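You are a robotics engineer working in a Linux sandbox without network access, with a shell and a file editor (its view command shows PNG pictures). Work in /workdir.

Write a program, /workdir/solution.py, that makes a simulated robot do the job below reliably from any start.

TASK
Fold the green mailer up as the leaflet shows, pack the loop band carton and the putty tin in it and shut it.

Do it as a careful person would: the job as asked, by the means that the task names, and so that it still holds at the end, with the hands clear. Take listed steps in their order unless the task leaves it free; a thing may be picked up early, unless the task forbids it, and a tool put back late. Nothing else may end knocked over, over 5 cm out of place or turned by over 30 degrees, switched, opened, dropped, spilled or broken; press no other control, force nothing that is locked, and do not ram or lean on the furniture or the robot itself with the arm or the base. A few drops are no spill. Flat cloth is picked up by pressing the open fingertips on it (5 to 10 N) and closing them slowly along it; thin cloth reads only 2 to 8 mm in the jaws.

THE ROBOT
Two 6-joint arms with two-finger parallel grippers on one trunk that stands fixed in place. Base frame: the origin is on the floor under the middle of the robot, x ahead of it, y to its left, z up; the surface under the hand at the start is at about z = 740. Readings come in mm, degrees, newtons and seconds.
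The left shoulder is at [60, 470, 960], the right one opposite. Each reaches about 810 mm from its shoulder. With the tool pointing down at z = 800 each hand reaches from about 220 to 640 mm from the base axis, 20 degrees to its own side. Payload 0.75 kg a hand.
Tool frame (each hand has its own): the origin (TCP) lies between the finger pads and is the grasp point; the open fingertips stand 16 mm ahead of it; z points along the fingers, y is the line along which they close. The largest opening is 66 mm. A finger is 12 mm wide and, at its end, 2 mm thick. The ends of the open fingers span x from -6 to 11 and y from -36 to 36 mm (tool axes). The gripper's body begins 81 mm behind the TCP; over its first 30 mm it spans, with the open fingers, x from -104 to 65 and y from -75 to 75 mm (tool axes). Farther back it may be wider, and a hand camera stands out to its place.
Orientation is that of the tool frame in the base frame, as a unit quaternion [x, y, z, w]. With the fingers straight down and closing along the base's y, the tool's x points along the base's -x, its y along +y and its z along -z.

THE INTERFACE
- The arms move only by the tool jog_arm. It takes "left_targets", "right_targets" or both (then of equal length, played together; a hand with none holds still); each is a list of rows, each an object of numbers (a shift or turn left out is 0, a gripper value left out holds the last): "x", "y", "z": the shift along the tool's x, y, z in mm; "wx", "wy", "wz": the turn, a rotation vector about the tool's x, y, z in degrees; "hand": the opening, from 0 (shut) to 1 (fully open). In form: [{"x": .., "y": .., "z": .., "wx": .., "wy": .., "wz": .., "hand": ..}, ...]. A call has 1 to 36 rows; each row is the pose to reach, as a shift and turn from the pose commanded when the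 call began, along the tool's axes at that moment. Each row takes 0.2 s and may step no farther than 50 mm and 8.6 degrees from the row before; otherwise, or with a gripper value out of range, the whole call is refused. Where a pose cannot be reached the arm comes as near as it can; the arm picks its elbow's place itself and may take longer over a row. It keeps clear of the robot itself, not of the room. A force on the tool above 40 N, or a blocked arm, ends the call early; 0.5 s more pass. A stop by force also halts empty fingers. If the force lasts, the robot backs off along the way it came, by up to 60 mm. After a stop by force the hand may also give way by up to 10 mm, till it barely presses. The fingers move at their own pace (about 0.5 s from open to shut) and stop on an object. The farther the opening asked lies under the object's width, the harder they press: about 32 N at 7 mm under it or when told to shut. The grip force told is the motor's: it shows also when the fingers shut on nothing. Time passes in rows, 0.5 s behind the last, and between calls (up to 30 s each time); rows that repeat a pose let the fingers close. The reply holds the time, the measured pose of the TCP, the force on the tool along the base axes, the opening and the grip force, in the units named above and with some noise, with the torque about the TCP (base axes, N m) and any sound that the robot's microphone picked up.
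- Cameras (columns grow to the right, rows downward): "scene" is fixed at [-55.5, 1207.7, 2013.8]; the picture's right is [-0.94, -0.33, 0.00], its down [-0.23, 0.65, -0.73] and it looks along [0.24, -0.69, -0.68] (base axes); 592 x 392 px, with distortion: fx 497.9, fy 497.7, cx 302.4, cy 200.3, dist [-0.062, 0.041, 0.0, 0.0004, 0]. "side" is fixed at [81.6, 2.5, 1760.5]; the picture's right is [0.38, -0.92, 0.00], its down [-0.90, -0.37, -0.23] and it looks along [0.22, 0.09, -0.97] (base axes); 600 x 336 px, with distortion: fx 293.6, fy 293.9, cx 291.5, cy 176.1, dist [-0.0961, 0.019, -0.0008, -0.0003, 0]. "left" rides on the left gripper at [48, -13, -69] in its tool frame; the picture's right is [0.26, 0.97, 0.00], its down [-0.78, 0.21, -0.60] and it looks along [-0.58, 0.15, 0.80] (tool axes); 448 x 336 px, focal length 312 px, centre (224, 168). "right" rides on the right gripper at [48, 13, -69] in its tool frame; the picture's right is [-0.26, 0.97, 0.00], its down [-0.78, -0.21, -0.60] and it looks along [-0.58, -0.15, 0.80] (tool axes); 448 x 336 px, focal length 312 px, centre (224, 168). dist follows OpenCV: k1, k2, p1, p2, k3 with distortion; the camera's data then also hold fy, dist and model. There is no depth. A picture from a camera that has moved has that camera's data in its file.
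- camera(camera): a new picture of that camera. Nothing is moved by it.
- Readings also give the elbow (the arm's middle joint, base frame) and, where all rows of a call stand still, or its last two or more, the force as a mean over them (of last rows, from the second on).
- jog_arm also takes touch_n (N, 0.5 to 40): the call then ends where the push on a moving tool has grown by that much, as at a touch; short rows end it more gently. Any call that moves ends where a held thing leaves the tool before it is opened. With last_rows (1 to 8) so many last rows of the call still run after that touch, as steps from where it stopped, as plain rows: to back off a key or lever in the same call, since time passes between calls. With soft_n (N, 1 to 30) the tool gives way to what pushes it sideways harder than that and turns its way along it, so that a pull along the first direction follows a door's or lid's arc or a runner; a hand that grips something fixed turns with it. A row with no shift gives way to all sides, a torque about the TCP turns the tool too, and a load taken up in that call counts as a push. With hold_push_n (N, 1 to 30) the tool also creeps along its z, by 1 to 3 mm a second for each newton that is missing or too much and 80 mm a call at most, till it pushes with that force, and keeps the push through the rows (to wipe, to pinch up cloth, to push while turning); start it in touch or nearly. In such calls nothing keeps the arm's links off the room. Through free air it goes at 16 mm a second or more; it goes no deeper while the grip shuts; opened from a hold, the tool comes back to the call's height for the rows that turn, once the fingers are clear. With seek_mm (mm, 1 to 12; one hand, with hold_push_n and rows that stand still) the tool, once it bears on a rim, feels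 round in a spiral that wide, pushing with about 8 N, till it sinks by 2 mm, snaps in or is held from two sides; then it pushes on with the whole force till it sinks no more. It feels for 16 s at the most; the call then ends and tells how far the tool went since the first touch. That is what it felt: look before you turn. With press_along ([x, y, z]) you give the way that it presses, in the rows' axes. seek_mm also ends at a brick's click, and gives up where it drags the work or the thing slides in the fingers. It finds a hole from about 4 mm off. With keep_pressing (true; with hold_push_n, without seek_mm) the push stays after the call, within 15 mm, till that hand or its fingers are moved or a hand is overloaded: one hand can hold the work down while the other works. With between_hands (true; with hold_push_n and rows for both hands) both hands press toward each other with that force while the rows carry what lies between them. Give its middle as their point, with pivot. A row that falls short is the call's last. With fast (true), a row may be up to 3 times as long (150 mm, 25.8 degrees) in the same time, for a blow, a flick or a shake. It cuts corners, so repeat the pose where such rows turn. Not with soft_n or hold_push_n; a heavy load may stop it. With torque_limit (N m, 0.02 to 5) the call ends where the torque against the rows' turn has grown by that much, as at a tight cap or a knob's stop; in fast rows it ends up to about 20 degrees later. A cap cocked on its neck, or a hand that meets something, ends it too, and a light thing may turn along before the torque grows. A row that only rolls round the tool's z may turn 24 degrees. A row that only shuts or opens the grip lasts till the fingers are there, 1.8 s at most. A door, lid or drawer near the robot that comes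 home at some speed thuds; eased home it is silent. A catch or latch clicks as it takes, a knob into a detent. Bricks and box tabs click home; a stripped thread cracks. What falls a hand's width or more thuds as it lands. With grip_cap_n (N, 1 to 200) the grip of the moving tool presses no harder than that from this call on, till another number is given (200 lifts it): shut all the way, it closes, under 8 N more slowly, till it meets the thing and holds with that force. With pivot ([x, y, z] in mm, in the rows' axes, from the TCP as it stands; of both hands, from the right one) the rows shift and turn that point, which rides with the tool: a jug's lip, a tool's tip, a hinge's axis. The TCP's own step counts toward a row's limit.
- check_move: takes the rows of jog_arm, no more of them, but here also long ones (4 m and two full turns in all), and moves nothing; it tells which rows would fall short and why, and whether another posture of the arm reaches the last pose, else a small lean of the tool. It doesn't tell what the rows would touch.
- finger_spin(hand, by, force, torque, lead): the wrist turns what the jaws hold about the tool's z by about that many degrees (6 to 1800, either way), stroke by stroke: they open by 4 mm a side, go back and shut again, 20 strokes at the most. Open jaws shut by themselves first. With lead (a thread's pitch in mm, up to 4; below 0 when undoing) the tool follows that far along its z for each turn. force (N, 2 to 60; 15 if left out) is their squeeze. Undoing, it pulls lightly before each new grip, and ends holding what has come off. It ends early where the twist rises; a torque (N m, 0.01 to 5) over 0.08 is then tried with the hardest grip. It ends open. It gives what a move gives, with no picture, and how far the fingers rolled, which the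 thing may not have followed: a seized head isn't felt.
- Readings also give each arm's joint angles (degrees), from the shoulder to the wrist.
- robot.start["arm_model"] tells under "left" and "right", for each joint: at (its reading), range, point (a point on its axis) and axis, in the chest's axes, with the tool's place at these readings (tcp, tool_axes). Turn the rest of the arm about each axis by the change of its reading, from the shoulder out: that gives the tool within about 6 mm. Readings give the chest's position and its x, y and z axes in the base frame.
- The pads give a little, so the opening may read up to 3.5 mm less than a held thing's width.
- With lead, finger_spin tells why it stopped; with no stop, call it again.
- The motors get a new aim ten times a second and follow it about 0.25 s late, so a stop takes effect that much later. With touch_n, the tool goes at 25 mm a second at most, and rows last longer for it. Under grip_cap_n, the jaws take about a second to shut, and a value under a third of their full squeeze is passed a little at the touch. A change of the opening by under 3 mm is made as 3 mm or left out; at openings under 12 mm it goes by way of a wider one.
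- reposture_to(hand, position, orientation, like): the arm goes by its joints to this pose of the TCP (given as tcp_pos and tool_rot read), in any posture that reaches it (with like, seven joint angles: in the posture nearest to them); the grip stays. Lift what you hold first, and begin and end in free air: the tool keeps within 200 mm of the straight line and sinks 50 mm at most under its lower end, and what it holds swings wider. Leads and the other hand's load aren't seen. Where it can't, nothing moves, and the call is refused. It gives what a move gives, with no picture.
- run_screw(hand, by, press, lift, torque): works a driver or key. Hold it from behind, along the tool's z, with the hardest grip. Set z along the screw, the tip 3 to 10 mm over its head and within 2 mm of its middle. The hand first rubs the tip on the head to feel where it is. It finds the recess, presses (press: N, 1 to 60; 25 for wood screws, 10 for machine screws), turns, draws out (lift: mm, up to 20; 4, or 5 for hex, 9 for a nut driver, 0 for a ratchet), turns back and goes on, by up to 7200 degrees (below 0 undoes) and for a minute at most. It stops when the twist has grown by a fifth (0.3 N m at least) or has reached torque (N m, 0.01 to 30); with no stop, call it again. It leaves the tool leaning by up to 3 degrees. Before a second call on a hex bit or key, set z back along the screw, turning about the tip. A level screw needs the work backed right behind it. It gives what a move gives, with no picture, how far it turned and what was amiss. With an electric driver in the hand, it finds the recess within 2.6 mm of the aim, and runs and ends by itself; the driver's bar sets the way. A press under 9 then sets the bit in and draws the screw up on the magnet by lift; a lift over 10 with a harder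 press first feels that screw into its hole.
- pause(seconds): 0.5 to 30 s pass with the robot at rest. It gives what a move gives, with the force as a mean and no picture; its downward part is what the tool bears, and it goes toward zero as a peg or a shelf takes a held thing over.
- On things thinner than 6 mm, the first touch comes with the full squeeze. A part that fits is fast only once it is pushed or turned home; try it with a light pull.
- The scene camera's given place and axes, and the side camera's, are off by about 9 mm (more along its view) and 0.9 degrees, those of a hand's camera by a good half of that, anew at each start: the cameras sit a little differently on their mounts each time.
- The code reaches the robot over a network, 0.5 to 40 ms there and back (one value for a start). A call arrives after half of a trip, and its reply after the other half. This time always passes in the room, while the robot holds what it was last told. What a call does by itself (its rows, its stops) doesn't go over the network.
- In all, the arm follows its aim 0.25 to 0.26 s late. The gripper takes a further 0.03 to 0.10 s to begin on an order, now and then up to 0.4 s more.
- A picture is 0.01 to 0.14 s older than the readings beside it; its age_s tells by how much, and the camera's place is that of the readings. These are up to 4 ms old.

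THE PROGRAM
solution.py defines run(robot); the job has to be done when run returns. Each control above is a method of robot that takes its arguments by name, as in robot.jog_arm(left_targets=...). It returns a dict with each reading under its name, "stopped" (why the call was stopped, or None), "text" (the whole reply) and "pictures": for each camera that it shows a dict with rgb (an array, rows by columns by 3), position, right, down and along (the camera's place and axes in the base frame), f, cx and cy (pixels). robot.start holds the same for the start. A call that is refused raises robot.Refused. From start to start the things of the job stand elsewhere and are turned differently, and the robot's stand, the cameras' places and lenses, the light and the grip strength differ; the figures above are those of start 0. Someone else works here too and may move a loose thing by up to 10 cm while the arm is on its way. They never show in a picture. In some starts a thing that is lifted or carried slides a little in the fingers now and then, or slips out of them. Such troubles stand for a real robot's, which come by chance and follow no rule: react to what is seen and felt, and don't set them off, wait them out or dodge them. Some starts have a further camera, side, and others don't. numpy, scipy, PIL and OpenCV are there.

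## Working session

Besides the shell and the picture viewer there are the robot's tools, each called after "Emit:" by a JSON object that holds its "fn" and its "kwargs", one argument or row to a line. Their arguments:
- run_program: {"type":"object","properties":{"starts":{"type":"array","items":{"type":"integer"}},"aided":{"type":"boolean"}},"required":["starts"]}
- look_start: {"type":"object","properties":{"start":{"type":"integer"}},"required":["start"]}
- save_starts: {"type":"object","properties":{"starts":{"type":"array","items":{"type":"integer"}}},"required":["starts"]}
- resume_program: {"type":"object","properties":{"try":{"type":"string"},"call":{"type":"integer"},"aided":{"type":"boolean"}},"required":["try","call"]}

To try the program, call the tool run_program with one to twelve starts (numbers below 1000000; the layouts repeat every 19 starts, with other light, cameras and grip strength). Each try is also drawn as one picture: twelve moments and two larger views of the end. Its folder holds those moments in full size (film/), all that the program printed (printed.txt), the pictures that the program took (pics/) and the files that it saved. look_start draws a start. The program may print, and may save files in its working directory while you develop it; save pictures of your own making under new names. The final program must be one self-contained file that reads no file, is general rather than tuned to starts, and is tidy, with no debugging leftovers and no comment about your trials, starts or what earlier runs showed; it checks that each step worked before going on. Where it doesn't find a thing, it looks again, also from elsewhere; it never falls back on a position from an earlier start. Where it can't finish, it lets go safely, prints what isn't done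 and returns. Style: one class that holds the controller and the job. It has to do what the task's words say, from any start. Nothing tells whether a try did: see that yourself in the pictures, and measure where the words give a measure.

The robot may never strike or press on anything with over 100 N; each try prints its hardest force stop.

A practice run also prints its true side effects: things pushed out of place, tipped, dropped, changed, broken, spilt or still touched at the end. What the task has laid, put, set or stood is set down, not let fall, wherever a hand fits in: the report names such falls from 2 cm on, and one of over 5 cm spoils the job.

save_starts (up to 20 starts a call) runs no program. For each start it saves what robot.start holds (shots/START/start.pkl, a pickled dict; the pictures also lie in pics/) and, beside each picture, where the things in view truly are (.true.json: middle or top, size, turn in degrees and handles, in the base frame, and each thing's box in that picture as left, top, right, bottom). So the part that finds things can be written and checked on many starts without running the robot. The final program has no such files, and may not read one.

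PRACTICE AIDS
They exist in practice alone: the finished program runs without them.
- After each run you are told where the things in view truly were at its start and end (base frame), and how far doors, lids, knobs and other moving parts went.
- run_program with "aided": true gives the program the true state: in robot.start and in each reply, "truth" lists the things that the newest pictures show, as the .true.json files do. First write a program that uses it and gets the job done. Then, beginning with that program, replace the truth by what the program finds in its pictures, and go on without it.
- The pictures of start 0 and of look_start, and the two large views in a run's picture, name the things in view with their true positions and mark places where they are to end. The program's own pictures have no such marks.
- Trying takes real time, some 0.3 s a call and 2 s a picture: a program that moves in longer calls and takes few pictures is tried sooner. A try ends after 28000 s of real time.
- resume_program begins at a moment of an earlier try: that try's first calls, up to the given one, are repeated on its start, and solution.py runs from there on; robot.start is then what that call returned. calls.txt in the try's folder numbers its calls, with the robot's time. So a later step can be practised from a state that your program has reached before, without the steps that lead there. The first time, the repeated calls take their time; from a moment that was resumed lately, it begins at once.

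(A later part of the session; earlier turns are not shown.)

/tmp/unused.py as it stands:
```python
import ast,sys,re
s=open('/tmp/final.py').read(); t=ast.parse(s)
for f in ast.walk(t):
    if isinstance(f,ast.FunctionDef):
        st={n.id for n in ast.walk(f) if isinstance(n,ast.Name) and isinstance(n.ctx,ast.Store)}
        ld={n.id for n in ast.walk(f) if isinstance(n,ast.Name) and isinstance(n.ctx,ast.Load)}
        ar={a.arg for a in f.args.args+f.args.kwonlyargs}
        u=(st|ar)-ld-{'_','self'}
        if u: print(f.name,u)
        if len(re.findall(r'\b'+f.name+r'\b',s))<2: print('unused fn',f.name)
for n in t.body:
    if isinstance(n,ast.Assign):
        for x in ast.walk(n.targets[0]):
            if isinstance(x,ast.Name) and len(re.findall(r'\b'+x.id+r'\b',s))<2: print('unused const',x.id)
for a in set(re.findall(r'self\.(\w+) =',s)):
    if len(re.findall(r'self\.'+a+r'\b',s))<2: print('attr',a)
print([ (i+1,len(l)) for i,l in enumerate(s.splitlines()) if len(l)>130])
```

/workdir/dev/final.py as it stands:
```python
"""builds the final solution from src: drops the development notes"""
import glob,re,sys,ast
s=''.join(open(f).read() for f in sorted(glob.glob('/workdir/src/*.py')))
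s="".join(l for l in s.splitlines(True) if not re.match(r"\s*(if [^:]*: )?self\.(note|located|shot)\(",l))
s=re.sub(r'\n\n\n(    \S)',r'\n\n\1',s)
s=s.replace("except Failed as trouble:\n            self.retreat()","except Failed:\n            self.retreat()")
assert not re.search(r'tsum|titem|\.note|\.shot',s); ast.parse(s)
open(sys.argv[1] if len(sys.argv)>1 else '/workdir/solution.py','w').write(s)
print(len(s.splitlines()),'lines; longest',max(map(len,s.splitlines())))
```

```bash
cd /workdir && cat src/f_pack.py
```

```text
    # ---------------------------------------------------------------- the carton and the tin

    def over_floor(self, place):
        return (np.abs(self.local(place[:3])[:2]) < (62, 98)).all()

    def spot_item(self, item, picture):
        """The best fit of a thing's place (x, y, z, heading) in a picture, and how good it is."""
        (eye, axes), best = picture['camera'], (None, 0.0)
        for patch in patches(tint(picture['rgb'], item) * picture['usable'] > 1):
            ray = rays_of(picture, axes, patch.mean(0))[0]
            spot = eye + ray * (TABLE + 15 - eye[2]) / min(ray[2], -0.01)
            if 140 < spot[0] < 760 and abs(spot[1]) < 620:
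                floor = TABLE + CARD * self.over_floor(spot)
                fitter, spin = (fit_carton, 90) if item is CARTON else (fit_tin, 0)
                fit = fitter(picture, patch, lambda x: (turns(Z, x[:, 3]), x[:, :3]), [*spot[:2], floor, 0], [28, 28, 0, spin])
                best = max(best, fit, key=lambda fit: fit[1])
        return best

    def look_at(self, spot, distance):
        """A picture of a spot on the table, taken with the hand of that side; None if it is out of reach."""
        hand = 'left' if spot[1] > 0 else 'right'
        for tilt in (-20, 0, 20):
            pose = self.view_pose(hand, np.array([*spot[:2], TABLE]), distance, tilt, 0, 0)
            if self.joints_for(hand, pose) is not None and self.room(pose) > 20:
                self.travel(hand, pose)
                return self.look(hand)
        return None

    def travel(self, hand, goal):
        """Takes one hand to a pose, over the mailer, with the other hand out of the way."""
        if abs(self.aim[OTHER[hand]].p[1]) < 300:
            self.swing(**{OTHER[hand]: self.park_pose(OTHER[hand])})
        self.swing(**{hand: goal})

    def find(self, item):
        """Looks for a thing where it was last seen, then farther and farther from there."""
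        last = self.places.get(item.name, (330, 330 if item is CARTON else -330))[:2]
        spots = [(x, y * side) for x, y in SEARCH_SPOTS for side in (1, -1)]
        for spot in [last] + sorted(spots, key=lambda spot: np.hypot(*np.subtract(spot, last))):
            for distance, enough in ((380, 0.6), (280, 0.35)):
                picture = self.look_at(spot, distance)
                spot, quality = self.spot_item(item, picture) if picture else (None, 0.0)
                self.note('look', item.name, spot, quality, self.titem(item))
                if quality < 0.25:
                    break
                if quality > enough:
                    self.places[item.name] = spot
                    return spot
        raise Failed(f'the {item.name} was not found')

    @staticmethod
    def corners(item, place):
        return place[:3] + item.corners @ turn(place[3] * Z).T

    @staticmethod
    def item_grip(item, place, tilt, gap=OPENING):
        """The pose that grips a thing at this place; the hand leans away from its camera's side."""
        frame = turn(place[3] * Z)
        return Pose(place[:3] + frame @ [-item.offset, 0, 4.5], frame @ turn(-tilt * Y) @ tool_axes(-Z, X), gap)

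    def ease(self, hand, pose):
        """How much room a pose has: to the stand and the mailer, and to the ends of the joints' ranges."""
        joints = [self.joints_for(hand, raised(pose, lift)) for lift in (0, 80)]
        if any(q is None for q in joints):
            return -np.inf
        spare = np.degrees(np.minimum(joints - JOINT_MIN - [0, 0, 0.2, 0, 0, 0], JOINT_MAX - joints)).min()
        return min(self.room(pose), self.card_room([pose], 30)[0], spare, 15)

    def draw_out(self, hand, item, place, toward):
        """Slides a thing that the open hand cannot get at toward a spot with more room, with a finger on its top."""
        top, way = place[:3] + ITEM_HEIGHT * Z, np.append(toward - place[:2], 0)
        way *= min(1.0, 60 / (np.linalg.norm(way) + 1e-6))
        pose = max((Pose(top, self.view_pose(hand, top, 0, tilt, heading, 0).R, 0.0)
                    for tilt in (0, -15, 15, -30, 30, 42) for heading in (0, 35, -35)),
                   key=lambda pose: min(self.ease(hand, pose), self.ease(hand, pose._replace(p=top + way))))
        if self.ease(hand, pose) < 5:
            raise Failed(f'the {item.name} lies out of reach')
        self.travel(hand, raised(pose, 80))
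        self.press(**{hand: pose._replace(push=-4 * Z)})
        self.move(**{hand: pose._replace(p=top + way, push=way / 40 - 4 * Z)}, speed=40, rest=1)
        self.let_up([hand], 80)
        self.places[item.name] = top + way

    def take(self, item, goals):
        """Grips a thing in a way that suits one of the goals; gives the hand, its tilt and that goal."""
        for _ in range(6):
            place = self.find(item)
            hand = 'left' if place[1] > 0 else 'right'
            choices = [(place + [0, 0, 0, spin], tilt, goal) for tilt in (10, 0, 16) for goal in goals(hand)
                       for spin in range(0, 360, item.alike)]
            place, tilt, goal = max(choices, key=lambda choice: self.merit(hand, item, *choice))
            grip = self.item_grip(item, place, tilt)
            if self.ease(hand, grip) < 9:
                self.draw_out(hand, item, place, goal[:2] if self.over_floor(place) else (310, 320 * SIDE[hand]))
                continue
            peek = grip._replace(p=grip.p + 85 * Z + (item.offset + 35 - tilt) * turn(place[3] * Z)[:, 0])
            if self.joints_for(hand, peek) is None or min(self.room(peek), self.card_room([peek], 30)[0]) < 10:
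                peek = raised(grip, 85)
            self.travel(hand, peek)
            seen, quality = self.spot_item(item, self.look(hand))
            self.note('peek', seen, quality, 'grip', place, tilt, goal, self.titem(item))
            if quality < 0.4 or np.linalg.norm(seen[:2] - place[:2]) > 12:
                self.move(**{hand: raised(peek, 60)})
                continue
            place = np.append(seen[:3], place[3] + (item is CARTON) * ((seen[3] - place[3] + 90) % 180 - 90))
            grip = self.item_grip(item, place, tilt)
            self.move(**{hand: raised(grip, 50)})
            self.move(**{hand: grip}, speed=60, rest=1)
            if self.pose(hand).p[2] < grip.p[2] + 5:
                self.move(**{hand: grip._replace(gap=item.width - 6)}, rest=4)
                self.note('gripped', self.reading[hand + '_gripper_width'], self.reading[hand + '_finger_force'])
                if self.holds(hand, item):
                    return hand, tilt, goal
            self.let_go(hand, OPENING)
        raise Failed(f'the {item.name} could not be gripped')

    def merit(self, hand, item, place, tilt, goal):
        """How good a grip is: with room at both ends of the way, and with little rolling of the wrist between them."""
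        grips = [self.item_grip(item, end, tilt) for end in (place, goal)]
        first, last = (self.joints_for(hand, grip) for grip in grips)
        if first is None or last is None:
            return -np.inf
        return min(self.ease(hand, grip) for grip in grips) - 0.01 * np.degrees(abs(first[5] - last[5]))

    def holds(self, hand, item):
        width, force = self.reading[hand + '_gripper_width'], self.reading[hand + '_finger_force']
        return abs(width - item.width + 1) < 4.5 and force > 6

    def let_go(self, hand, gap, height=110):
        here = self.aim[hand]._replace(gap=gap)
        self.move(**{hand: here}, rest=3)
        self.move(**{hand: here._replace(p=np.append(here.p[:2], TABLE + height))}, speed=100)
        self.move(**{hand: self.aim[hand]._replace(gap=OPENING)}, rest=2)

    def route(self, start, goal):
        """The poses by which a thing is carried: low over the table, round the lid and over the side wall."""
        def at(pose, height, aside=0.0):
            v = self.local(pose.p)[1]
            outward = self.way(0, np.sign(v) * max(aside - abs(v), 0), 0)
            return pose._replace(p=np.append(pose.p[:2], TABLE + height) + outward)

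        if self.angles['back'] < 30:
            return [at(start, 32), at(goal, 32)]
        if abs(self.local(start.p)[1]) < 190:
            return [at(start, 88), at(goal, 88)]
        gate = goal._replace(p=self.at(self.local(goal.p)[0], np.sign(self.local(start.p)[1]), 0))
        return [at(start, 32), at(start, 36, 275), at(gate, 40, 275), at(gate, 88, 175), at(goal, 88)]

    def carry(self, item, goals):
        """Picks a thing up and sets it down at a goal; tells whether it stayed in the fingers."""
        hand, tilt, goal = self.take(item, goals)
        down = self.item_grip(item, goal, tilt, item.width - 6)
        self.load = hand, item, [self.aim[hand]]
        for pose in self.route(self.aim[hand], down):
            if self.holds(hand, item):
                self.swing(**{hand: pose})
                self.load[2].append(pose)
        if self.holds(hand, item):
            shift = (self.slid(hand, item, tilt) if item is CARTON else 0.0) * turn(goal[3] * Z)[:, 0]
            self.move(**{hand: [pose._replace(p=pose.p - shift) for pose in (self.aim[hand], down)]}, speed=50, rest=1)
        kept, self.load = self.holds(hand, item), None
        self.note('carried', kept, self.pose(hand).p - down.p, self.titem(item))
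        self.places[item.name] = self.pose(hand).p
        self.let_go(hand, item.width + 8)
        return kept

    def put_back(self):
        """Takes the carried thing back along its way and sets it down where it was."""
        (hand, item, poses), self.load = self.load, None
        if self.holds(hand, item):
            self.move(**{hand: poses[::-1]}, speed=80, rest=1)
        self.let_go(hand, item.width + 8)

    def slid(self, hand, item, tilt):
        """How far a held thing lies along its length from where it was gripped."""
        picture, pose = self.look(hand), self.pose(hand)
        frame = pose.R @ self.item_grip(item, np.zeros(4), tilt).R.T

        def poses(x):
            return frame @ turns(Y, x[:, 3]), pose.p + ([item.offset, 0, -4.5] + x[:, :3]) @ frame.T

        fits = [fit_carton(picture, patch, poses, [0, 0, 0, 0], [16, 0, 8, 12])
                for patch in patches(tint(picture['rgb'], item) > 1)]
        shift, quality = max(fits, key=lambda fit: fit[1], default=(None, 0.0))
        self.note('slid', shift, quality)
        return shift[0] - np.clip(shift[0], -2, 2) if quality > 0.2 else 0.0

    def clutter(self, item, spot):
        """The share of a patch of table, large enough for a thing, that does not look bare."""
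        picture = self.look_at(spot, 330)
        if picture is None:
            return 1.0
        length, width, _ = item.corners.max(0) + 12
        patch = np.array([(x, y, 0) for x in np.arange(-length, length, 3) for y in np.arange(-width, width, 3)])
        pixels = project(picture, *picture['camera'], patch + [*spot, TABLE])
        shades = np.log([sample(picture['rgb'][..., k].astype(float), pixels) + 10 for k in range(3)]).T
        return np.mean(np.abs(shades - np.median(shades, 0)).max(1) > 0.5)

    def set_aside(self, item):
        """Moves a thing that lies where the hands will sweep while they fold."""
        for _ in range(5):
            place = self.find(item)
            x, y, _ = np.abs(self.corners(item, place)).T
            if not (((y < 292) & (x < 555)) | ((y < 385) & (352 < x) & (x < 550))).any():
                return
            clutter = {}
            for x, y in item.spots:
                spot = x, y * np.sign(place[1])
                clutter[spot] = self.clutter(item, spot)
                if clutter[spot] < 0.01:
                    break
            self.note('clutter', clutter)
            spot = min(clutter, key=clutter.get)
            goals = [np.array([*spot, TABLE, spin]) for spin in range(0, 360, item.alike)]
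            self.attempt(lambda: self.carry(item, lambda hand: goals))
        raise Failed(f'the {item.name} could not be moved out of the way')

    def pack(self, item):
        """Sets a thing down on the mailer's floor, on the side that is still free."""
        def berths(hand):
            u, v = item.berth
            others = [self.local(self.places[name][:3])[1] for name in self.packed]
            return [np.append(self.at(u, v * (-np.sign(others[0]) if others else SIDE[hand]), CARD), self.box[2])]

        self.carry(item, berths)

    def lies_inside(self, item):
        """Whether a thing lies on the mailer's floor, clear of where the flap and the wings go."""
        corners = np.array([self.local(corner) for corner in self.corners(item, self.find(item))])
        self.note('packed', corners.min(0), corners.max(0))
        return corners[:, 0].min() > -55 and corners[:, 0].max() < 64 and np.abs(corners[:, 1]).max() < 82
```

```bash
cd /workdir && cp -r src dev/src_081 && python3 dev/final.py && cp solution.py /tmp/final.py && cp solution.py dev/final_082.py && python3 /tmp/unused.py; python3 -m pyflakes solution.py 2>/dev/null | head; grep -n "note\|truth\|open(" solution.py | head; sed -n '/def survey/,/def camera_on/p' solution.py | head -120
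```

```text
1842 lines; longest 127
unused fn run
unused fn __init__
[]
    def survey(self):
        """Finds the blank and, by looking at it from many sides, the errors of arms and cameras."""
        for hand in HANDS:
            self.anchor(hand)
        for attempt in range(4):
            self.errors, self.sightings, self.clear_view = {hand: np.zeros(18) for hand in HANDS}, [], {}
            self.aim = {hand: self.pose(hand) for hand in HANDS}
            views = []
            for hand in HANDS if attempt else ():
                self.travel(hand, self.view_pose(hand, np.array([360.0, 60 * SIDE[hand], TABLE]), 420, 0, 0, 0))
                picture = self.look(hand)
                views.append((picture, picture['camera']))
            self.park()
            for name in set(self.robot.start['pictures']) - set(HANDS):
                picture = self.robot.camera(camera=name)['pictures'][name]
                views.append((picture, camera_pose(picture)))
            self.box, score = self.find_blank(views)
            if score > 0.4 and all(self.calibrate(hand) for hand in HANDS):
                return
        raise Failed('the flat mailer was not found')

    def calibrate(self, hand):
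        """Looks at the blank from many sides with one hand; tells whether all pictures agree."""
        pictures = []
        for u, v, distance, *angles in SURVEY_VIEWS:
            for step in (0, 25, 50, 75):
                spot = self.at(u, SIDE[hand] * v, 0) + step * SIDE[hand] * Y
                pose = self.view_pose(hand, np.append(max(spot[0], 290), spot[1:]), distance, *angles)
                pose.p[:] += max(0, 25 - self.room(pose)) * (X + Z) + max(0, TABLE + 60 - pose.p[2]) * Z
                if self.joints_for(hand, pose) is not None:
                    self.swing(**{hand: pose})
                    pictures.append(self.look(hand))
                    break
        self.swing(**{hand: self.park_pose(hand)})
        if len(pictures) < 5 or not self.trace_fingers(hand, pictures):
            return False
        traced, miss = [], np.inf
        for k in list(range(len(pictures))) * 2:
            sighting = k not in traced and self.trace_outline(pictures[k], (45, 30, 20, 12, 8, 5, 3, 3))
            if sighting:
                self.sightings.append(sighting)
                traced.append(k)
                miss = self.adjust()
        return len(traced) >= max(5, len(pictures) - 2) and miss < 0.7

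    # ---------------------------------------------------------------- following the mailer as it is folded

    def camera_on(self, picture, box):
```

Emit:
{"fn": "run_program", "kwargs": {
  "starts": [340,341,342,343,344,345,346,347,348,349,350,351]
}}

```text
start 340: the program ran to its end; ended at 883 s after 399 calls; force stops 0; side effects: none; picture: runs/082_start340/film.png
truly, at the start (base frame, mm): green mailer middle [337.0, 22.0, 741.0], turned -129.0 degrees; loop band carton middle [334.0, 343.0, 749.0], turned -140.0 degrees; green mailer inside top [341.0, 20.0, 743.0], turned -129.0 degrees; putty tin middle [423.0, -277.0, 749.0], turned -29.0 degrees; green mailer left front ear middle [343.0, 175.0, 741.0], turned to -0.0 degrees (shut 90.0, open 0.0); green mailer left wall top middle [441.0, 151.0, 741.0], turned to 0.0 degrees (shut 90.0, open 0.0); green mailer left outer wall middle [419.0, 124.0, 741.0], turned to 0.0 degrees (shut 90.0, open 0.0); green mailer left inner wall middle [462.0, 178.0, 741.0], turned to 0.0 degrees (shut 90.0, open 0.0); green mailer right back ear middle [332.0, -131.0, 741.0], turned to 0.0 degrees (shut 90.0, open 0.0); green mailer right outer wall middle [256.0, -79.0, 741.0], turned to 0.0 degrees (shut 90.0, open 0.0); green mailer right wall top middle [234.0, -106.0, 741.0], turned to 0.0 degrees (shut 90.0, open 0.0); green mailer right lid wing middle [413.0, -180.0, 741.0], turned to 0.0 degrees (shut 90.0, open 0.0); green mailer back wall middle [410.0, -36.0, 741.0], turned to -0.0 degrees (shut 90.0, open 0.0); green mailer front wall middle [265.0, 80.0, 741.0], turned to 0.0 degrees (shut 90.0, open 0.0); green mailer right inner wall middle [213.0, -133.0, 741.0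], turned to 0.0 degrees (shut 90.0, open 0.0); green mailer lid middle [481.0, -93.0, 741.0], turned to -0.0 degrees (shut 90.0, open 0.0)
truly, at the end (base frame, mm): green mailer middle [404.0, -4.0, 741.0], turned -91.0 degrees; loop band carton middle [407.0, 32.0, 752.0], turned -2.0 degrees; green mailer inside top [408.0, -4.0, 743.0], turned -91.0 degrees; putty tin middle [392.0, -40.0, 752.0], turned -31.0 degrees; thumb nut middle [450.0, 475.0, 747.0], turned -180.0 degrees; thumb nut middle [450.0, 535.0, 747.0], turned -180.0 degrees; thumb nut middle [510.0, 475.0, 747.0], turned -180.0 degrees; thumb nut middle [510.0, 535.0, 747.0], turned -180.0 degrees; cover rail middle [480.0, 604.0, 744.0], turned 0.0 degrees; green mailer right wall top middle [401.0, -99.0, 805.0], turned to 89.2 degrees (shut 90.0, open 0.0); green mailer left wall top middle [406.0, 92.0, 804.0], turned to 90.8 degrees (shut 90.0, open 0.0); green mailer right outer wall middle [401.0, -102.0, 773.0], turned to 89.6 degrees (shut 90.0, open 0.0); green mailer right front ear middle [367.0, -98.0, 772.0], turned to 89.5 degrees (shut 90.0, open 0.0); green mailer right inner wall middle [401.0, -95.0, 774.0], turned to 90.2 degrees (shut 90.0, open 0.0); green mailer right lid wing middle [402.0, -91.0, 779.0], turned to 89.0 degrees (shut 90.0, open 0.0); green mailer left front ear middle [372.0, 92.0, 772.0], turned to 89.5 degrees (shut 90.0, open 0.0)
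truly, parts that move: green mailer left front ear turns from 90 (shut) to 0 (open) degrees: -0 at the start, -63.1 to 142.5 on the way, 89.5 at the end; green mailer left wall top turns from 90 (shut) to 0 (open) degrees: 0 at the start, -0.1 to 98.4 on the way, 90.8 at the end; green mailer left outer wall turns from 90 (shut) to 0 (open) degrees: 0 at the start, -0.1 to 90.4 on the way, 89.6 at the end; green mailer left inner wall turns from 90 (shut) to 0 (open) degrees: 0 at the start, -0.1 to 108.6 on the way, 88.6 at the end; green mailer right back ear turns from 90 (shut) to 0 (open) degrees: 0 at the start, -63.7 to 147.4 on the way, 89.6 at the end; green mailer right outer wall turns from 90 (shut) to 0 (open) degrees: 0 at the start, -0.1 to 90.4 on the way, 89.6 at the end; green mailer right wall top turns from 90 (shut) to 0 (open) degrees: 0 at the start, 0 to 97.7 on the way, 89.2 at the end; green mailer right lid wing turns from 90 (shut) to 0 (open) degrees: 0 at the start, -0.1 to 92.8 on the way, 89 at the end
The mailer is folded, packed and shut.

start 341: the program ran to its end; ended at 788 s after 375 calls; force stops 1, the hardest at 40 N; side effects: none; picture: runs/082_start341/film.png
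truly, at the start (base frame, mm): green mailer middle [324.0, -86.0, 741.0], turned -78.0 degrees; loop band carton middle [348.0, 343.0, 749.0], turned 99.0 degrees; green mailer inside top [327.0, -85.0, 743.0], turned -78.0 degrees; putty tin middle [562.0, -261.0, 749.0], turned -169.0 degrees; green mailer right outer wall middle [350.0, -213.0, 741.0], turned to 0.0 degrees (shut 90.0, open 0.0); green mailer right back ear middle [439.0, -186.0, 741.0], turned to 0.0 degrees (shut 90.0, open 0.0); green mailer right wall top middle [358.0, -247.0, 741.0], turned to 0.0 degrees (shut 90.0, open 0.0); green mailer right inner wall middle [365.0, -280.0, 741.0], turned to 0.0 degrees (shut 90.0, open 0.0); green mailer back wall middle [415.0, -66.0, 741.0], turned to -0.0 degrees (shut 90.0, open 0.0); green mailer left inner wall middle [282.0, 109.0, 741.0], turned to 0.0 degrees (shut 90.0, open 0.0); green mailer left wall top middle [289.0, 76.0, 741.0], turned to 0.0 degrees (shut 90.0, open 0.0); green mailer right front ear middle [259.0, -224.0, 741.0], turned to -0.0 degrees (shut 90.0, open 0.0); green mailer left back ear middle [388.0, 53.0, 741.0], turned to 0.0 degrees (shut 90.0, open 0.0); green mailer left outer wall middle [297.0, 42.0, 741.0], turned to 0.0 degrees (shut 90.0, open 0.0); green mailer right lid wing middle [528.0, -155.0, 741.0], turned to 0.0 degrees (shut 90.0, open 0.0); green mailer front wall middle [233.0, -105.0, 741.0], turned to 0.0 degrees (shut 90.0, open 0.0)
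truly, at the end (base frame, mm): green mailer middle [356.0, -170.0, 741.0], turned -171.0 degrees; loop band carton middle [291.0, -171.0, 752.0], turned -80.0 degrees; green mailer inside top [356.0, -174.0, 743.0], turned -171.0 degrees; putty tin middle [449.0, -54.0, 749.0], turned 125.0 degrees; green mailer tuck flap middle [363.0, -214.0, 951.0], turned to -1.1 degrees (shut 90.0, open 0.0); green mailer right lid wing middle [257.0, -246.0, 866.0], turned to -11.8 degrees (shut 90.0, open 0.0); green mailer lid middle [365.0, -224.0, 864.0], turned to 7.1 degrees (shut 90.0, open 0.0); thumb nut middle [450.0, 375.0, 747.0], turned 180.0 degrees; thumb nut middle [450.0, 435.0, 747.0], turned 180.0 degrees; green mailer left lid wing middle [467.0, -193.0, 863.0], turned to 36.6 degrees (shut 90.0, open 0.0); green mailer back wall middle [366.0, -231.0, 773.0], turned to 89.9 degrees (shut 90.0, open 0.0); thumb nut middle [510.0, 375.0, 747.0], turned 180.0 degrees; thumb nut middle [510.0, 435.0, 747.0], turned 180.0 degrees; green mailer right back ear middle [268.0, -219.0, 772.0], turned to 89.5 degrees (shut 90.0, open 0.0); green mailer right wall top middle [262.0, -186.0, 805.0], turned to 86.5 degrees (shut 90.0, open 0.0); cover rail middle [480.0, 504.0, 744.0], turned 0.0 degrees
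truly, parts that move: green mailer right outer wall turns from 90 (shut) to 0 (open) degrees: 0 at the start, -0.1 to 90.4 on the way, 89.6 at the end; green mailer right back ear turns from 90 (shut) to 0 (open) degrees: 0 at the start, -60 to 144.3 on the way, 89.5 at the end; green mailer right wall top turns from 90 (shut) to 0 (open) degrees: 0 at the start, 0 to 98.3 on the way, 86.5 at the end; green mailer right inner wall turns from 90 (shut) to 0 (open) degrees: 0 at the start, 0 to 110.5 on the way, 92.9 at the end; green mailer back wall turns from 90 (shut) to 0 (open) degrees: -0 at the start, -0.1 to 156.5 on the way, 89.9 at the end; green mailer left inner wall turns from 90 (shut) to 0 (open) degrees: 0 at the start, 0 to 108.8 on the way, 86 at the end; green mailer left wall top turns from 90 (shut) to 0 (open) degrees: 0 at the start, 0 to 95.2 on the way, 93.3 at the end; green mailer right front ear turns from 90 (shut) to 0 (open) degrees: -0 at the start, -61.8 to 142.1 on the way, 89.5 at the end
Stopped: a hand met something on its way. Not done: pack the carton and the tin; shut the lid; take the hands away.

start 342: the program ran to its end; ended at 836 s after 375 calls; force stops 0; side effects: none; picture: runs/082_start342/film.png
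truly, at the start (base frame, mm): green mailer middle [348.0, 68.0, 741.0], turned -107.0 degrees; loop band carton middle [416.0, 370.0, 749.0], turned 153.0 degrees; green mailer inside top [352.0, 67.0, 743.0], turned -107.0 degrees; putty tin middle [296.0, -256.0, 749.0], turned 154.0 degrees; green mailer right outer wall middle [311.0, -56.0, 741.0], turned to 0.0 degrees (shut 90.0, open 0.0); green mailer right wall top middle [301.0, -90.0, 741.0], turned to 0.0 degrees (shut 90.0, open 0.0); green mailer right back ear middle [401.0, -75.0, 741.0], turned to 0.0 degrees (shut 90.0, open 0.0); green mailer right inner wall middle [291.0, -122.0, 741.0], turned to 0.0 degrees (shut 90.0, open 0.0); green mailer left wall top middle [396.0, 226.0, 741.0], turned to 0.0 degrees (shut 90.0, open 0.0); green mailer left inner wall middle [406.0, 259.0, 741.0], turned to 0.0 degrees (shut 90.0, open 0.0); green mailer left outer wall middle [386.0, 193.0, 741.0], turned to 0.0 degrees (shut 90.0, open 0.0); green mailer right front ear middle [225.0, -23.0, 741.0], turned to -0.0 degrees (shut 90.0, open 0.0); green mailer back wall middle [438.0, 41.0, 741.0], turned to -0.0 degrees (shut 90.0, open 0.0); green mailer left front ear middle [296.0, 212.0, 741.0], turned to -0.0 degrees (shut 90.0, open 0.0); green mailer right lid wing middle [494.0, -91.0, 741.0], turned to 0.0 degrees (shut 90.0, open 0.0); green mailer left back ear middle [471.0, 159.0, 741.0], turned to 0.0 degrees (shut 90.0, open 0.0)
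truly, at the end (base frame, mm): green mailer middle [397.0, -9.0, 741.0], turned -92.0 degrees; loop band carton middle [404.0, 29.0, 752.0], turned -2.0 degrees; green mailer inside top [401.0, -9.0, 743.0], turned -92.0 degrees; putty tin middle [385.0, -45.0, 752.0], turned 152.0 degrees; thumb nut middle [450.0, 475.0, 747.0], turned -180.0 degrees; thumb nut middle [450.0, 535.0, 747.0], turned -180.0 degrees; thumb nut middle [510.0, 475.0, 747.0], turned -180.0 degrees; thumb nut middle [510.0, 535.0, 747.0], turned -180.0 degrees; cover rail middle [480.0, 604.0, 744.0], turned 0.0 degrees; green mailer right wall top middle [394.0, -104.0, 804.0], turned to 91.2 degrees (shut 90.0, open 0.0); green mailer right outer wall middle [394.0, -107.0, 773.0], turned to 89.6 degrees (shut 90.0, open 0.0); green mailer right front ear middle [359.0, -103.0, 772.0], turned to 89.5 degrees (shut 90.0, open 0.0); green mailer left wall top middle [401.0, 86.0, 804.0], turned to 91.5 degrees (shut 90.0, open 0.0); green mailer right inner wall middle [394.0, -101.0, 773.0], turned to 89.0 degrees (shut 90.0, open 0.0); green mailer right lid wing middle [395.0, -97.0, 779.0], turned to 88.2 degrees (shut 90.0, open 0.0); green mailer right back ear middle [427.0, -105.0, 771.0], turned to 89.6 degrees (shut 90.0, open 0.0)
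truly, parts that move: green mailer right outer wall turns from 90 (shut) to 0 (open) degrees: 0 at the start, -0.1 to 90.4 on the way, 89.6 at the end; green mailer right wall top turns from 90 (shut) to 0 (open) degrees: 0 at the start, 0 to 98.4 on the way, 91.2 at the end; green mailer right back ear turns from 90 (shut) to 0 (open) degrees: 0 at the start, -65.2 to 148 on the way, 89.6 at the end; green mailer right inner wall turns from 90 (shut) to 0 (open) degrees: 0 at the start, 0 to 111 on the way, 89 at the end; green mailer left wall top turns from 90 (shut) to 0 (open) degrees: 0 at the start, 0 to 98.4 on the way, 91.5 at the end; green mailer left inner wall turns from 90 (shut) to 0 (open) degrees: 0 at the start, -0.1 to 107.2 on the way, 87.9 at the end; green mailer left outer wall turns from 90 (shut) to 0 (open) degrees: 0 at the start, 0 to 90.4 on the way, 89.6 at the end; green mailer right front ear turns from 90 (shut) to 0 (open) degrees: -0 at the start, -66.8 to 140.6 on the way, 89.5 at the end
The mailer is folded, packed and shut.

start 343: the program ran to its end; ended at 801 s after 360 calls; force stops 0; side effects: none; picture: runs/082_start343/film.png
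truly, at the start (base frame, mm): green mailer middle [303.0, 64.0, 741.0], turned -102.0 degrees; loop band carton middle [302.0, 439.0, 749.0], turned 100.0 degrees; green mailer inside top [307.0, 64.0, 743.0], turned -102.0 degrees; putty tin middle [421.0, -267.0, 749.0], turned 132.0 degrees; green mailer left wall top middle [337.0, 226.0, 741.0], turned to 0.0 degrees (shut 90.0, open 0.0); green mailer left inner wall middle [344.0, 259.0, 741.0], turned to 0.0 degrees (shut 90.0, open 0.0); green mailer left outer wall middle [330.0, 192.0, 741.0], turned to 0.0 degrees (shut 90.0, open 0.0); green mailer left back ear middle [418.0, 166.0, 741.0], turned to 0.0 degrees (shut 90.0, open 0.0); green mailer left front ear middle [239.0, 203.0, 741.0], turned to -0.0 degrees (shut 90.0, open 0.0); green mailer left lid wing middle [507.0, 135.0, 741.0], turned to 0.0 degrees (shut 90.0, open 0.0); green mailer right outer wall middle [277.0, -63.0, 741.0], turned to 0.0 degrees (shut 90.0, open 0.0); green mailer back wall middle [394.0, 45.0, 741.0], turned to -0.0 degrees (shut 90.0, open 0.0); thumb nut middle [400.0, 425.0, 747.0], turned 180.0 degrees; green mailer right wall top middle [270.0, -97.0, 741.0], turned to 0.0 degrees (shut 90.0, open 0.0); green mailer front wall middle [212.0, 83.0, 741.0], turned to 0.0 degrees (shut 90.0, open 0.0); green mailer right back ear middle [368.0, -74.0, 741.0], turned to 0.0 degrees (shut 90.0, open 0.0)
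truly, at the end (base frame, mm): green mailer middle [402.0, -6.0, 741.0], turned -90.0 degrees; loop band carton middle [404.0, 29.0, 752.0], turned 0.0 degrees; green mailer inside top [406.0, -6.0, 743.0], turned -90.0 degrees; putty tin middle [393.0, -41.0, 752.0], turned 162.0 degrees; thumb nut middle [400.0, 425.0, 747.0], turned 180.0 degrees; thumb nut middle [400.0, 485.0, 747.0], turned 180.0 degrees; thumb nut middle [460.0, 425.0, 747.0], turned 180.0 degrees; thumb nut middle [460.0, 485.0, 747.0], turned 180.0 degrees; cover rail middle [430.0, 554.0, 744.0], turned 0.0 degrees; cover rail middle [430.0, 610.0, 744.0], turned 0.0 degrees; green mailer right wall top middle [402.0, -101.0, 805.0], turned to 90.1 degrees (shut 90.0, open 0.0); green mailer left wall top middle [402.0, 89.0, 804.0], turned to 90.5 degrees (shut 90.0, open 0.0); green mailer right front ear middle [368.0, -101.0, 772.0], turned to 89.5 degrees (shut 90.0, open 0.0); green mailer right outer wall middle [402.0, -104.0, 773.0], turned to 89.6 degrees (shut 90.0, open 0.0); green mailer right inner wall middle [402.0, -97.0, 773.0], turned to 89.3 degrees (shut 90.0, open 0.0); green mailer right lid wing middle [403.0, -93.0, 779.0], turned to 89.0 degrees (shut 90.0, open 0.0)
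truly, parts that move: green mailer left wall top turns from 90 (shut) to 0 (open) degrees: 0 at the start, 0 to 98.4 on the way, 90.5 at the end; green mailer left inner wall turns from 90 (shut) to 0 (open) degrees: 0 at the start, 0 to 108.4 on the way, 88.8 at the end; green mailer left outer wall turns from 90 (shut) to 0 (open) degrees: 0 at the start, 0 to 90.4 on the way, 89.6 at the end; green mailer left back ear turns from 90 (shut) to 0 (open) degrees: 0 at the start, -61.9 to 140.3 on the way, 89.6 at the end; green mailer left front ear turns from 90 (shut) to 0 (open) degrees: -0 at the start, -63.5 to 142.3 on the way, 89.5 at the end; green mailer left lid wing turns from 90 (shut) to 0 (open) degrees: 0 at the start, -26.1 to 93.2 on the way, 89 at the end; green mailer right outer wall turns from 90 (shut) to 0 (open) degrees: 0 at the start, -0.1 to 90.4 on the way, 89.6 at the end; green mailer back wall turns from 90 (shut) to 0 (open) degrees: -0 at the start, -0.1 to 157.2 on the way, 90.9 at the end
The mailer is folded, packed and shut.

start 344: the program ran to its end; ended at 860 s after 392 calls; force stops 0; side effects: none; picture: runs/082_start344/film.png
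truly, at the start (base frame, mm): green mailer middle [350.0, 25.0, 741.0], turned -124.0 degrees; loop band carton middle [395.0, 333.0, 749.0], turned 117.0 degrees; green mailer inside top [353.0, 22.0, 743.0], turned -124.0 degrees; putty tin middle [337.0, -236.0, 749.0], turned -42.0 degrees; green mailer left inner wall middle [462.0, 189.0, 741.0], turned to 0.0 degrees (shut 90.0, open 0.0); green mailer left wall top middle [443.0, 161.0, 741.0], turned to 0.0 degrees (shut 90.0, open 0.0); green mailer left front ear middle [343.0, 177.0, 741.0], turned to -0.0 degrees (shut 90.0, open 0.0); green mailer left outer wall middle [423.0, 132.0, 741.0], turned to 0.0 degrees (shut 90.0, open 0.0); thumb nut middle [450.0, 425.0, 747.0], turned 180.0 degrees; green mailer right outer wall middle [277.0, -83.0, 741.0], turned to 0.0 degrees (shut 90.0, open 0.0); green mailer left back ear middle [495.0, 74.0, 741.0], turned to 0.0 degrees (shut 90.0, open 0.0); green mailer right wall top middle [257.0, -112.0, 741.0], turned to 0.0 degrees (shut 90.0, open 0.0); thumb nut middle [510.0, 425.0, 747.0], turned 180.0 degrees; green mailer right inner wall middle [238.0, -140.0, 741.0], turned to 0.0 degrees (shut 90.0, open 0.0); green mailer right front ear middle [205.0, -25.0, 741.0], turned to -0.0 degrees (shut 90.0, open 0.0); green mailer right back ear middle [357.0, -128.0, 741.0], turned to 0.0 degrees (shut 90.0, open 0.0)
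truly, at the end (base frame, mm): green mailer middle [402.0, -7.0, 741.0], turned -91.0 degrees; loop band carton middle [406.0, 28.0, 752.0], turned -1.0 degrees; green mailer inside top [406.0, -7.0, 743.0], turned -91.0 degrees; putty tin middle [392.0, -42.0, 752.0], turned -43.0 degrees; thumb nut middle [450.0, 425.0, 747.0], turned 180.0 degrees; thumb nut middle [450.0, 485.0, 747.0], turned 180.0 degrees; thumb nut middle [510.0, 425.0, 747.0], turned 180.0 degrees; thumb nut middle [510.0, 485.0, 747.0], turned 180.0 degrees; cover rail middle [480.0, 554.0, 744.0], turned 0.0 degrees; cover rail middle [480.0, 610.0, 744.0], turned 0.0 degrees; green mailer right wall top middle [401.0, -102.0, 805.0], turned to 90.2 degrees (shut 90.0, open 0.0); green mailer right outer wall middle [401.0, -106.0, 773.0], turned to 89.6 degrees (shut 90.0, open 0.0); green mailer right front ear middle [366.0, -102.0, 772.0], turned to 89.5 degrees (shut 90.0, open 0.0); green mailer left wall top middle [402.0, 88.0, 804.0], turned to 90.7 degrees (shut 90.0, open 0.0); green mailer right inner wall middle [401.0, -99.0, 773.0], turned to 89.2 degrees (shut 90.0, open 0.0); green mailer right lid wing middle [401.0, -95.0, 779.0], turned to 88.9 degrees (shut 90.0, open 0.0)
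truly, parts that move: green mailer left inner wall turns from 90 (shut) to 0 (open) degrees: 0 at the start, 0 to 111 on the way, 88.6 at the end; green mailer left wall top turns from 90 (shut) to 0 (open) degrees: 0 at the start, -0.1 to 98.2 on the way, 90.7 at the end; green mailer left front ear turns from 90 (shut) to 0 (open) degrees: -0 at the start, -54.3 to 142.5 on the way, 89.5 at the end; green mailer left outer wall turns from 90 (shut) to 0 (open) degrees: 0 at the start, -0.1 to 90.4 on the way, 89.6 at the end; green mailer right outer wall turns from 90 (shut) to 0 (open) degrees: 0 at the start, -0.1 to 90.4 on the way, 89.6 at the end; green mailer left back ear turns from 90 (shut) to 0 (open) degrees: 0 at the start, -64.8 to 140.1 on the way, 89.6 at the end; green mailer right wall top turns from 90 (shut) to 0 (open) degrees: 0 at the start, 0 to 94.1 on the way, 90.2 at the end; green mailer right inner wall turns from 90 (shut) to 0 (open) degrees: 0 at the start, 0 to 110.4 on the way, 89.2 at the end
The mailer is folded, packed and shut.

start 345: the program ran to its end; ended at 844 s after 391 calls; force stops 0; side effects: none; picture: runs/082_start345/film.png
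truly, at the start (base frame, mm): green mailer middle [319.0, 31.0, 741.0], turned -70.0 degrees; loop band carton middle [475.0, 318.0, 749.0], turned -75.0 degrees; green mailer inside top [323.0, 32.0, 743.0], turned -70.0 degrees; putty tin middle [238.0, -265.0, 749.0], turned -142.0 degrees; green mailer right outer wall middle [363.0, -91.0, 741.0], turned to 0.0 degrees (shut 90.0, open 0.0); green mailer right wall top middle [375.0, -124.0, 741.0], turned to 0.0 degrees (shut 90.0, open 0.0); green mailer right front ear middle [274.0, -115.0, 741.0], turned to -0.0 degrees (shut 90.0, open 0.0); green mailer left back ear middle [363.0, 177.0, 741.0], turned to 0.0 degrees (shut 90.0, open 0.0); green mailer right inner wall middle [387.0, -156.0, 741.0], turned to 0.0 degrees (shut 90.0, open 0.0); green mailer left lid wing middle [455.0, 198.0, 741.0], turned to 0.0 degrees (shut 90.0, open 0.0); green mailer left outer wall middle [274.0, 153.0, 741.0], turned to 0.0 degrees (shut 90.0, open 0.0); green mailer left wall top middle [262.0, 186.0, 741.0], turned to 0.0 degrees (shut 90.0, open 0.0); green mailer right back ear middle [447.0, -53.0, 741.0], turned to 0.0 degrees (shut 90.0, open 0.0); green mailer left inner wall middle [251.0, 218.0, 741.0], turned to 0.0 degrees (shut 90.0, open 0.0); green mailer back wall middle [406.0, 63.0, 741.0], turned to -0.0 degrees (shut 90.0, open 0.0); green mailer front wall middle [232.0, -1.0, 741.0], turned to 0.0 degrees (shut 90.0, open 0.0)
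truly, at the end (base frame, mm): green mailer middle [406.0, -6.0, 741.0], turned -93.0 degrees; loop band carton middle [417.0, 31.0, 752.0], turned 178.0 degrees; green mailer inside top [410.0, -6.0, 743.0], turned -93.0 degrees; putty tin middle [395.0, -40.0, 752.0], turned 123.0 degrees; thumb nut middle [400.0, 475.0, 747.0], turned 180.0 degrees; thumb nut middle [460.0, 475.0, 747.0], turned 180.0 degrees; thumb nut middle [400.0, 535.0, 747.0], turned 180.0 degrees; thumb nut middle [460.0, 535.0, 747.0], turned 180.0 degrees; cover rail middle [430.0, 604.0, 744.0], turned 0.0 degrees; green mailer right wall top middle [401.0, -101.0, 805.0], turned to 89.8 degrees (shut 90.0, open 0.0); cover rail middle [430.0, 660.0, 744.0], turned 0.0 degrees; green mailer left wall top middle [411.0, 89.0, 804.0], turned to 93.5 degrees (shut 90.0, open 0.0); green mailer right outer wall middle [400.0, -104.0, 773.0], turned to 89.6 degrees (shut 90.0, open 0.0); green mailer right front ear middle [366.0, -99.0, 772.0], turned to 89.5 degrees (shut 90.0, open 0.0); green mailer right inner wall middle [401.0, -97.0, 774.0], turned to 89.6 degrees (shut 90.0, open 0.0); green mailer right lid wing middle [401.0, -93.0, 779.0], turned to 89.0 degrees (shut 90.0, open 0.0)
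truly, parts that move: green mailer right outer wall turns from 90 (shut) to 0 (open) degrees: 0 at the start, -0.1 to 90.4 on the way, 89.6 at the end; green mailer right wall top turns from 90 (shut) to 0 (open) degrees: 0 at the start, 0 to 95.8 on the way, 89.8 at the end; green mailer right front ear turns from 90 (shut) to 0 (open) degrees: -0 at the start, -70.8 to 140.6 on the way, 89.5 at the end; green mailer left back ear turns from 90 (shut) to 0 (open) degrees: 0 at the start, -64.1 to 141.8 on the way, 89.6 at the end; green mailer right inner wall turns from 90 (shut) to 0 (open) degrees: 0 at the start, 0 to 111.2 on the way, 89.6 at the end; green mailer left lid wing turns from 90 (shut) to 0 (open) degrees: 0 at the start, -28.5 to 93.2 on the way, 89 at the end; green mailer left outer wall turns from 90 (shut) to 0 (open) degrees: 0 at the start, -0.1 to 90.4 on the way, 89.6 at the end; green mailer left wall top turns from 90 (shut) to 0 (open) degrees: 0 at the start, -0.1 to 98.3 on the way, 93.5 at the end
The mailer is folded, packed and shut.

start 346: the program ran to its end; ended at 839 s after 376 calls; force stops 0; side effects: none; picture: runs/082_start346/film.png
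truly, at the start (base frame, mm): green mailer middle [273.0, 41.0, 741.0], turned -88.0 degrees; loop band carton middle [268.0, 416.0, 749.0], turned 51.0 degrees; green mailer inside top [277.0, 41.0, 743.0], turned -88.0 degrees; putty tin middle [453.0, -276.0, 749.0], turned -178.0 degrees; green mailer right outer wall middle [278.0, -89.0, 741.0], turned to 0.0 degrees (shut 90.0, open 0.0); green mailer left outer wall middle [268.0, 171.0, 741.0], turned to 0.0 degrees (shut 90.0, open 0.0); green mailer left wall top middle [267.0, 206.0, 741.0], turned to 0.0 degrees (shut 90.0, open 0.0); green mailer left back ear middle [360.0, 167.0, 741.0], turned to 0.0 degrees (shut 90.0, open 0.0); green mailer right wall top middle [279.0, -124.0, 741.0], turned to 0.0 degrees (shut 90.0, open 0.0); green mailer right back ear middle [369.0, -78.0, 741.0], turned to 0.0 degrees (shut 90.0, open 0.0); green mailer left inner wall middle [266.0, 240.0, 741.0], turned to 0.0 degrees (shut 90.0, open 0.0); green mailer right front ear middle [186.0, -85.0, 741.0], turned to -0.0 degrees (shut 90.0, open 0.0); green mailer back wall middle [366.0, 44.0, 741.0], turned to -0.0 degrees (shut 90.0, open 0.0); green mailer front wall middle [180.0, 38.0, 741.0], turned to 0.0 degrees (shut 90.0, open 0.0); green mailer right inner wall middle [280.0, -158.0, 741.0], turned to 0.0 degrees (shut 90.0, open 0.0); green mailer left front ear middle [177.0, 160.0, 741.0], turned to -0.0 degrees (shut 90.0, open 0.0)
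truly, at the end (base frame, mm): green mailer middle [409.0, -10.0, 741.0], turned -91.0 degrees; loop band carton middle [418.0, 28.0, 752.0], turned -180.0 degrees; green mailer inside top [413.0, -10.0, 743.0], turned -91.0 degrees; putty tin middle [398.0, -45.0, 752.0], turned -180.0 degrees; thumb nut middle [400.0, 475.0, 747.0], turned -180.0 degrees; thumb nut middle [460.0, 475.0, 747.0], turned -180.0 degrees; thumb nut middle [400.0, 535.0, 747.0], turned -180.0 degrees; thumb nut middle [460.0, 535.0, 747.0], turned -180.0 degrees; cover rail middle [430.0, 604.0, 744.0], turned 0.0 degrees; green mailer right wall top middle [407.0, -105.0, 805.0], turned to 88.7 degrees (shut 90.0, open 0.0); cover rail middle [430.0, 660.0, 744.0], turned 0.0 degrees; green mailer left wall top middle [410.0, 85.0, 805.0], turned to 89.4 degrees (shut 90.0, open 0.0); green mailer right front ear middle [373.0, -105.0, 772.0], turned to 89.5 degrees (shut 90.0, open 0.0); green mailer right outer wall middle [407.0, -109.0, 773.0], turned to 89.6 degrees (shut 90.0, open 0.0); green mailer right inner wall middle [407.0, -102.0, 774.0], turned to 90.7 degrees (shut 90.0, open 0.0); green mailer right lid wing middle [408.0, -98.0, 779.0], turned to 88.9 degrees (shut 90.0, open 0.0)
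truly, parts that move: green mailer right outer wall turns from 90 (shut) to 0 (open) degrees: 0 at the start, 0 to 90.4 on the way, 89.6 at the end; green mailer left outer wall turns from 90 (shut) to 0 (open) degrees: 0 at the start, 0 to 90.4 on the way, 89.6 at the end; green mailer left wall top turns from 90 (shut) to 0 (open) degrees: 0 at the start, 0 to 98.5 on the way, 89.4 at the end; green mailer left back ear turns from 90 (shut) to 0 (open) degrees: 0 at the start, -64.6 to 142.4 on the way, 89.6 at the end; green mailer right wall top turns from 90 (shut) to 0 (open) degrees: 0 at the start, 0 to 98.4 on the way, 88.7 at the end; green mailer right back ear turns from 90 (shut) to 0 (open) degrees: 0 at the start, -64.6 to 146.6 on the way, 89.6 at the end; green mailer left inner wall turns from 90 (shut) to 0 (open) degrees: 0 at the start, 0 to 107.8 on the way, 90 at the end; green mailer right front ear turns from 90 (shut) to 0 (open) degrees: -0 at the start, -68.1 to 141.3 on the way, 89.5 at the end
The mailer is folded, packed and shut.

start 347: the program ran to its end; ended at 834 s after 382 calls; force stops 0; side effects: none; picture: runs/082_start347/film.png
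truly, at the start (base frame, mm): green mailer middle [325.0, 42.0, 741.0], turned -124.0 degrees; loop band carton middle [378.0, 310.0, 749.0], turned 173.0 degrees; green mailer inside top [328.0, 40.0, 743.0], turned -124.0 degrees; putty tin middle [369.0, -231.0, 749.0], turned 46.0 degrees; green mailer left inner wall middle [435.0, 208.0, 741.0], turned to 0.0 degrees (shut 90.0, open 0.0); green mailer left wall top middle [416.0, 179.0, 741.0], turned to 0.0 degrees (shut 90.0, open 0.0); green mailer left outer wall middle [396.0, 150.0, 741.0], turned to 0.0 degrees (shut 90.0, open 0.0); green mailer left front ear middle [316.0, 194.0, 741.0], turned to -0.0 degrees (shut 90.0, open 0.0); green mailer right back ear middle [333.0, -111.0, 741.0], turned to 0.0 degrees (shut 90.0, open 0.0); green mailer left back ear middle [469.0, 93.0, 741.0], turned to 0.0 degrees (shut 90.0, open 0.0); green mailer back wall middle [402.0, -10.0, 741.0], turned to -0.0 degrees (shut 90.0, open 0.0); green mailer right outer wall middle [253.0, -67.0, 741.0], turned to 0.0 degrees (shut 90.0, open 0.0); green mailer right lid wing middle [418.0, -153.0, 741.0], turned to 0.0 degrees (shut 90.0, open 0.0); green mailer right wall top middle [233.0, -96.0, 741.0], turned to 0.0 degrees (shut 90.0, open 0.0); green mailer lid middle [478.0, -60.0, 741.0], turned to -0.0 degrees (shut 90.0, open 0.0); green mailer right inner wall middle [214.0, -124.0, 741.0], turned to 0.0 degrees (shut 90.0, open 0.0)
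truly, at the end (base frame, mm): green mailer middle [410.0, -3.0, 741.0], turned -91.0 degrees; loop band carton middle [414.0, 35.0, 752.0], turned -1.0 degrees; green mailer inside top [414.0, -3.0, 743.0], turned -91.0 degrees; putty tin middle [400.0, -39.0, 752.0], turned 14.0 degrees; thumb nut middle [450.0, 475.0, 747.0], turned 180.0 degrees; thumb nut middle [510.0, 475.0, 747.0], turned 180.0 degrees; thumb nut middle [510.0, 535.0, 747.0], turned 180.0 degrees; cover rail middle [480.0, 604.0, 744.0], turned 0.0 degrees; green mailer right wall top middle [408.0, -98.0, 805.0], turned to 90.3 degrees (shut 90.0, open 0.0); green mailer left wall top middle [412.0, 92.0, 805.0], turned to 89.3 degrees (shut 90.0, open 0.0); green mailer right outer wall middle [408.0, -101.0, 773.0], turned to 89.6 degrees (shut 90.0, open 0.0); green mailer right front ear middle [373.0, -97.0, 772.0], turned to 89.5 degrees (shut 90.0, open 0.0); green mailer right inner wall middle [408.0, -94.0, 773.0], turned to 89.1 degrees (shut 90.0, open 0.0); green mailer right lid wing middle [408.0, -90.0, 779.0], turned to 89.0 degrees (shut 90.0, open 0.0); green mailer right back ear middle [441.0, -99.0, 771.0], turned to 89.6 degrees (shut 90.0, open 0.0); green mailer left front ear middle [378.0, 93.0, 772.0], turned to 89.5 degrees (shut 90.0, open 0.0)
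truly, parts that move: green mailer left inner wall turns from 90 (shut) to 0 (open) degrees: 0 at the start, 0 to 110.9 on the way, 90.1 at the end; green mailer left wall top turns from 90 (shut) to 0 (open) degrees: 0 at the start, -0.1 to 98.3 on the way, 89.3 at the end; green mailer left outer wall turns from 90 (shut) to 0 (open) degrees: 0 at the start, 0 to 90.4 on the way, 89.6 at the end; green mailer left front ear turns from 90 (shut) to 0 (open) degrees: -0 at the start, -65.9 to 142.9 on the way, 89.5 at the end; green mailer right back ear turns from 90 (shut) to 0 (open) degrees: 0 at the start, -66.4 to 147.7 on the way, 89.6 at the end; green mailer left back ear turns from 90 (shut) to 0 (open) degrees: 0 at the start, -66.4 to 140.1 on the way, 89.6 at the end; green mailer back wall turns from 90 (shut) to 0 (open) degrees: -0 at the start, -0 to 158.6 on the way, 90.8 at the end; green mailer right outer wall turns from 90 (shut) to 0 (open) degrees: 0 at the start, -0.1 to 90.4 on the way, 89.6 at the end
The mailer is folded, packed and shut.

start 348: the program ran to its end; ended at 836 s after 381 calls; force stops 0; side effects: none; picture: runs/082_start348/film.png
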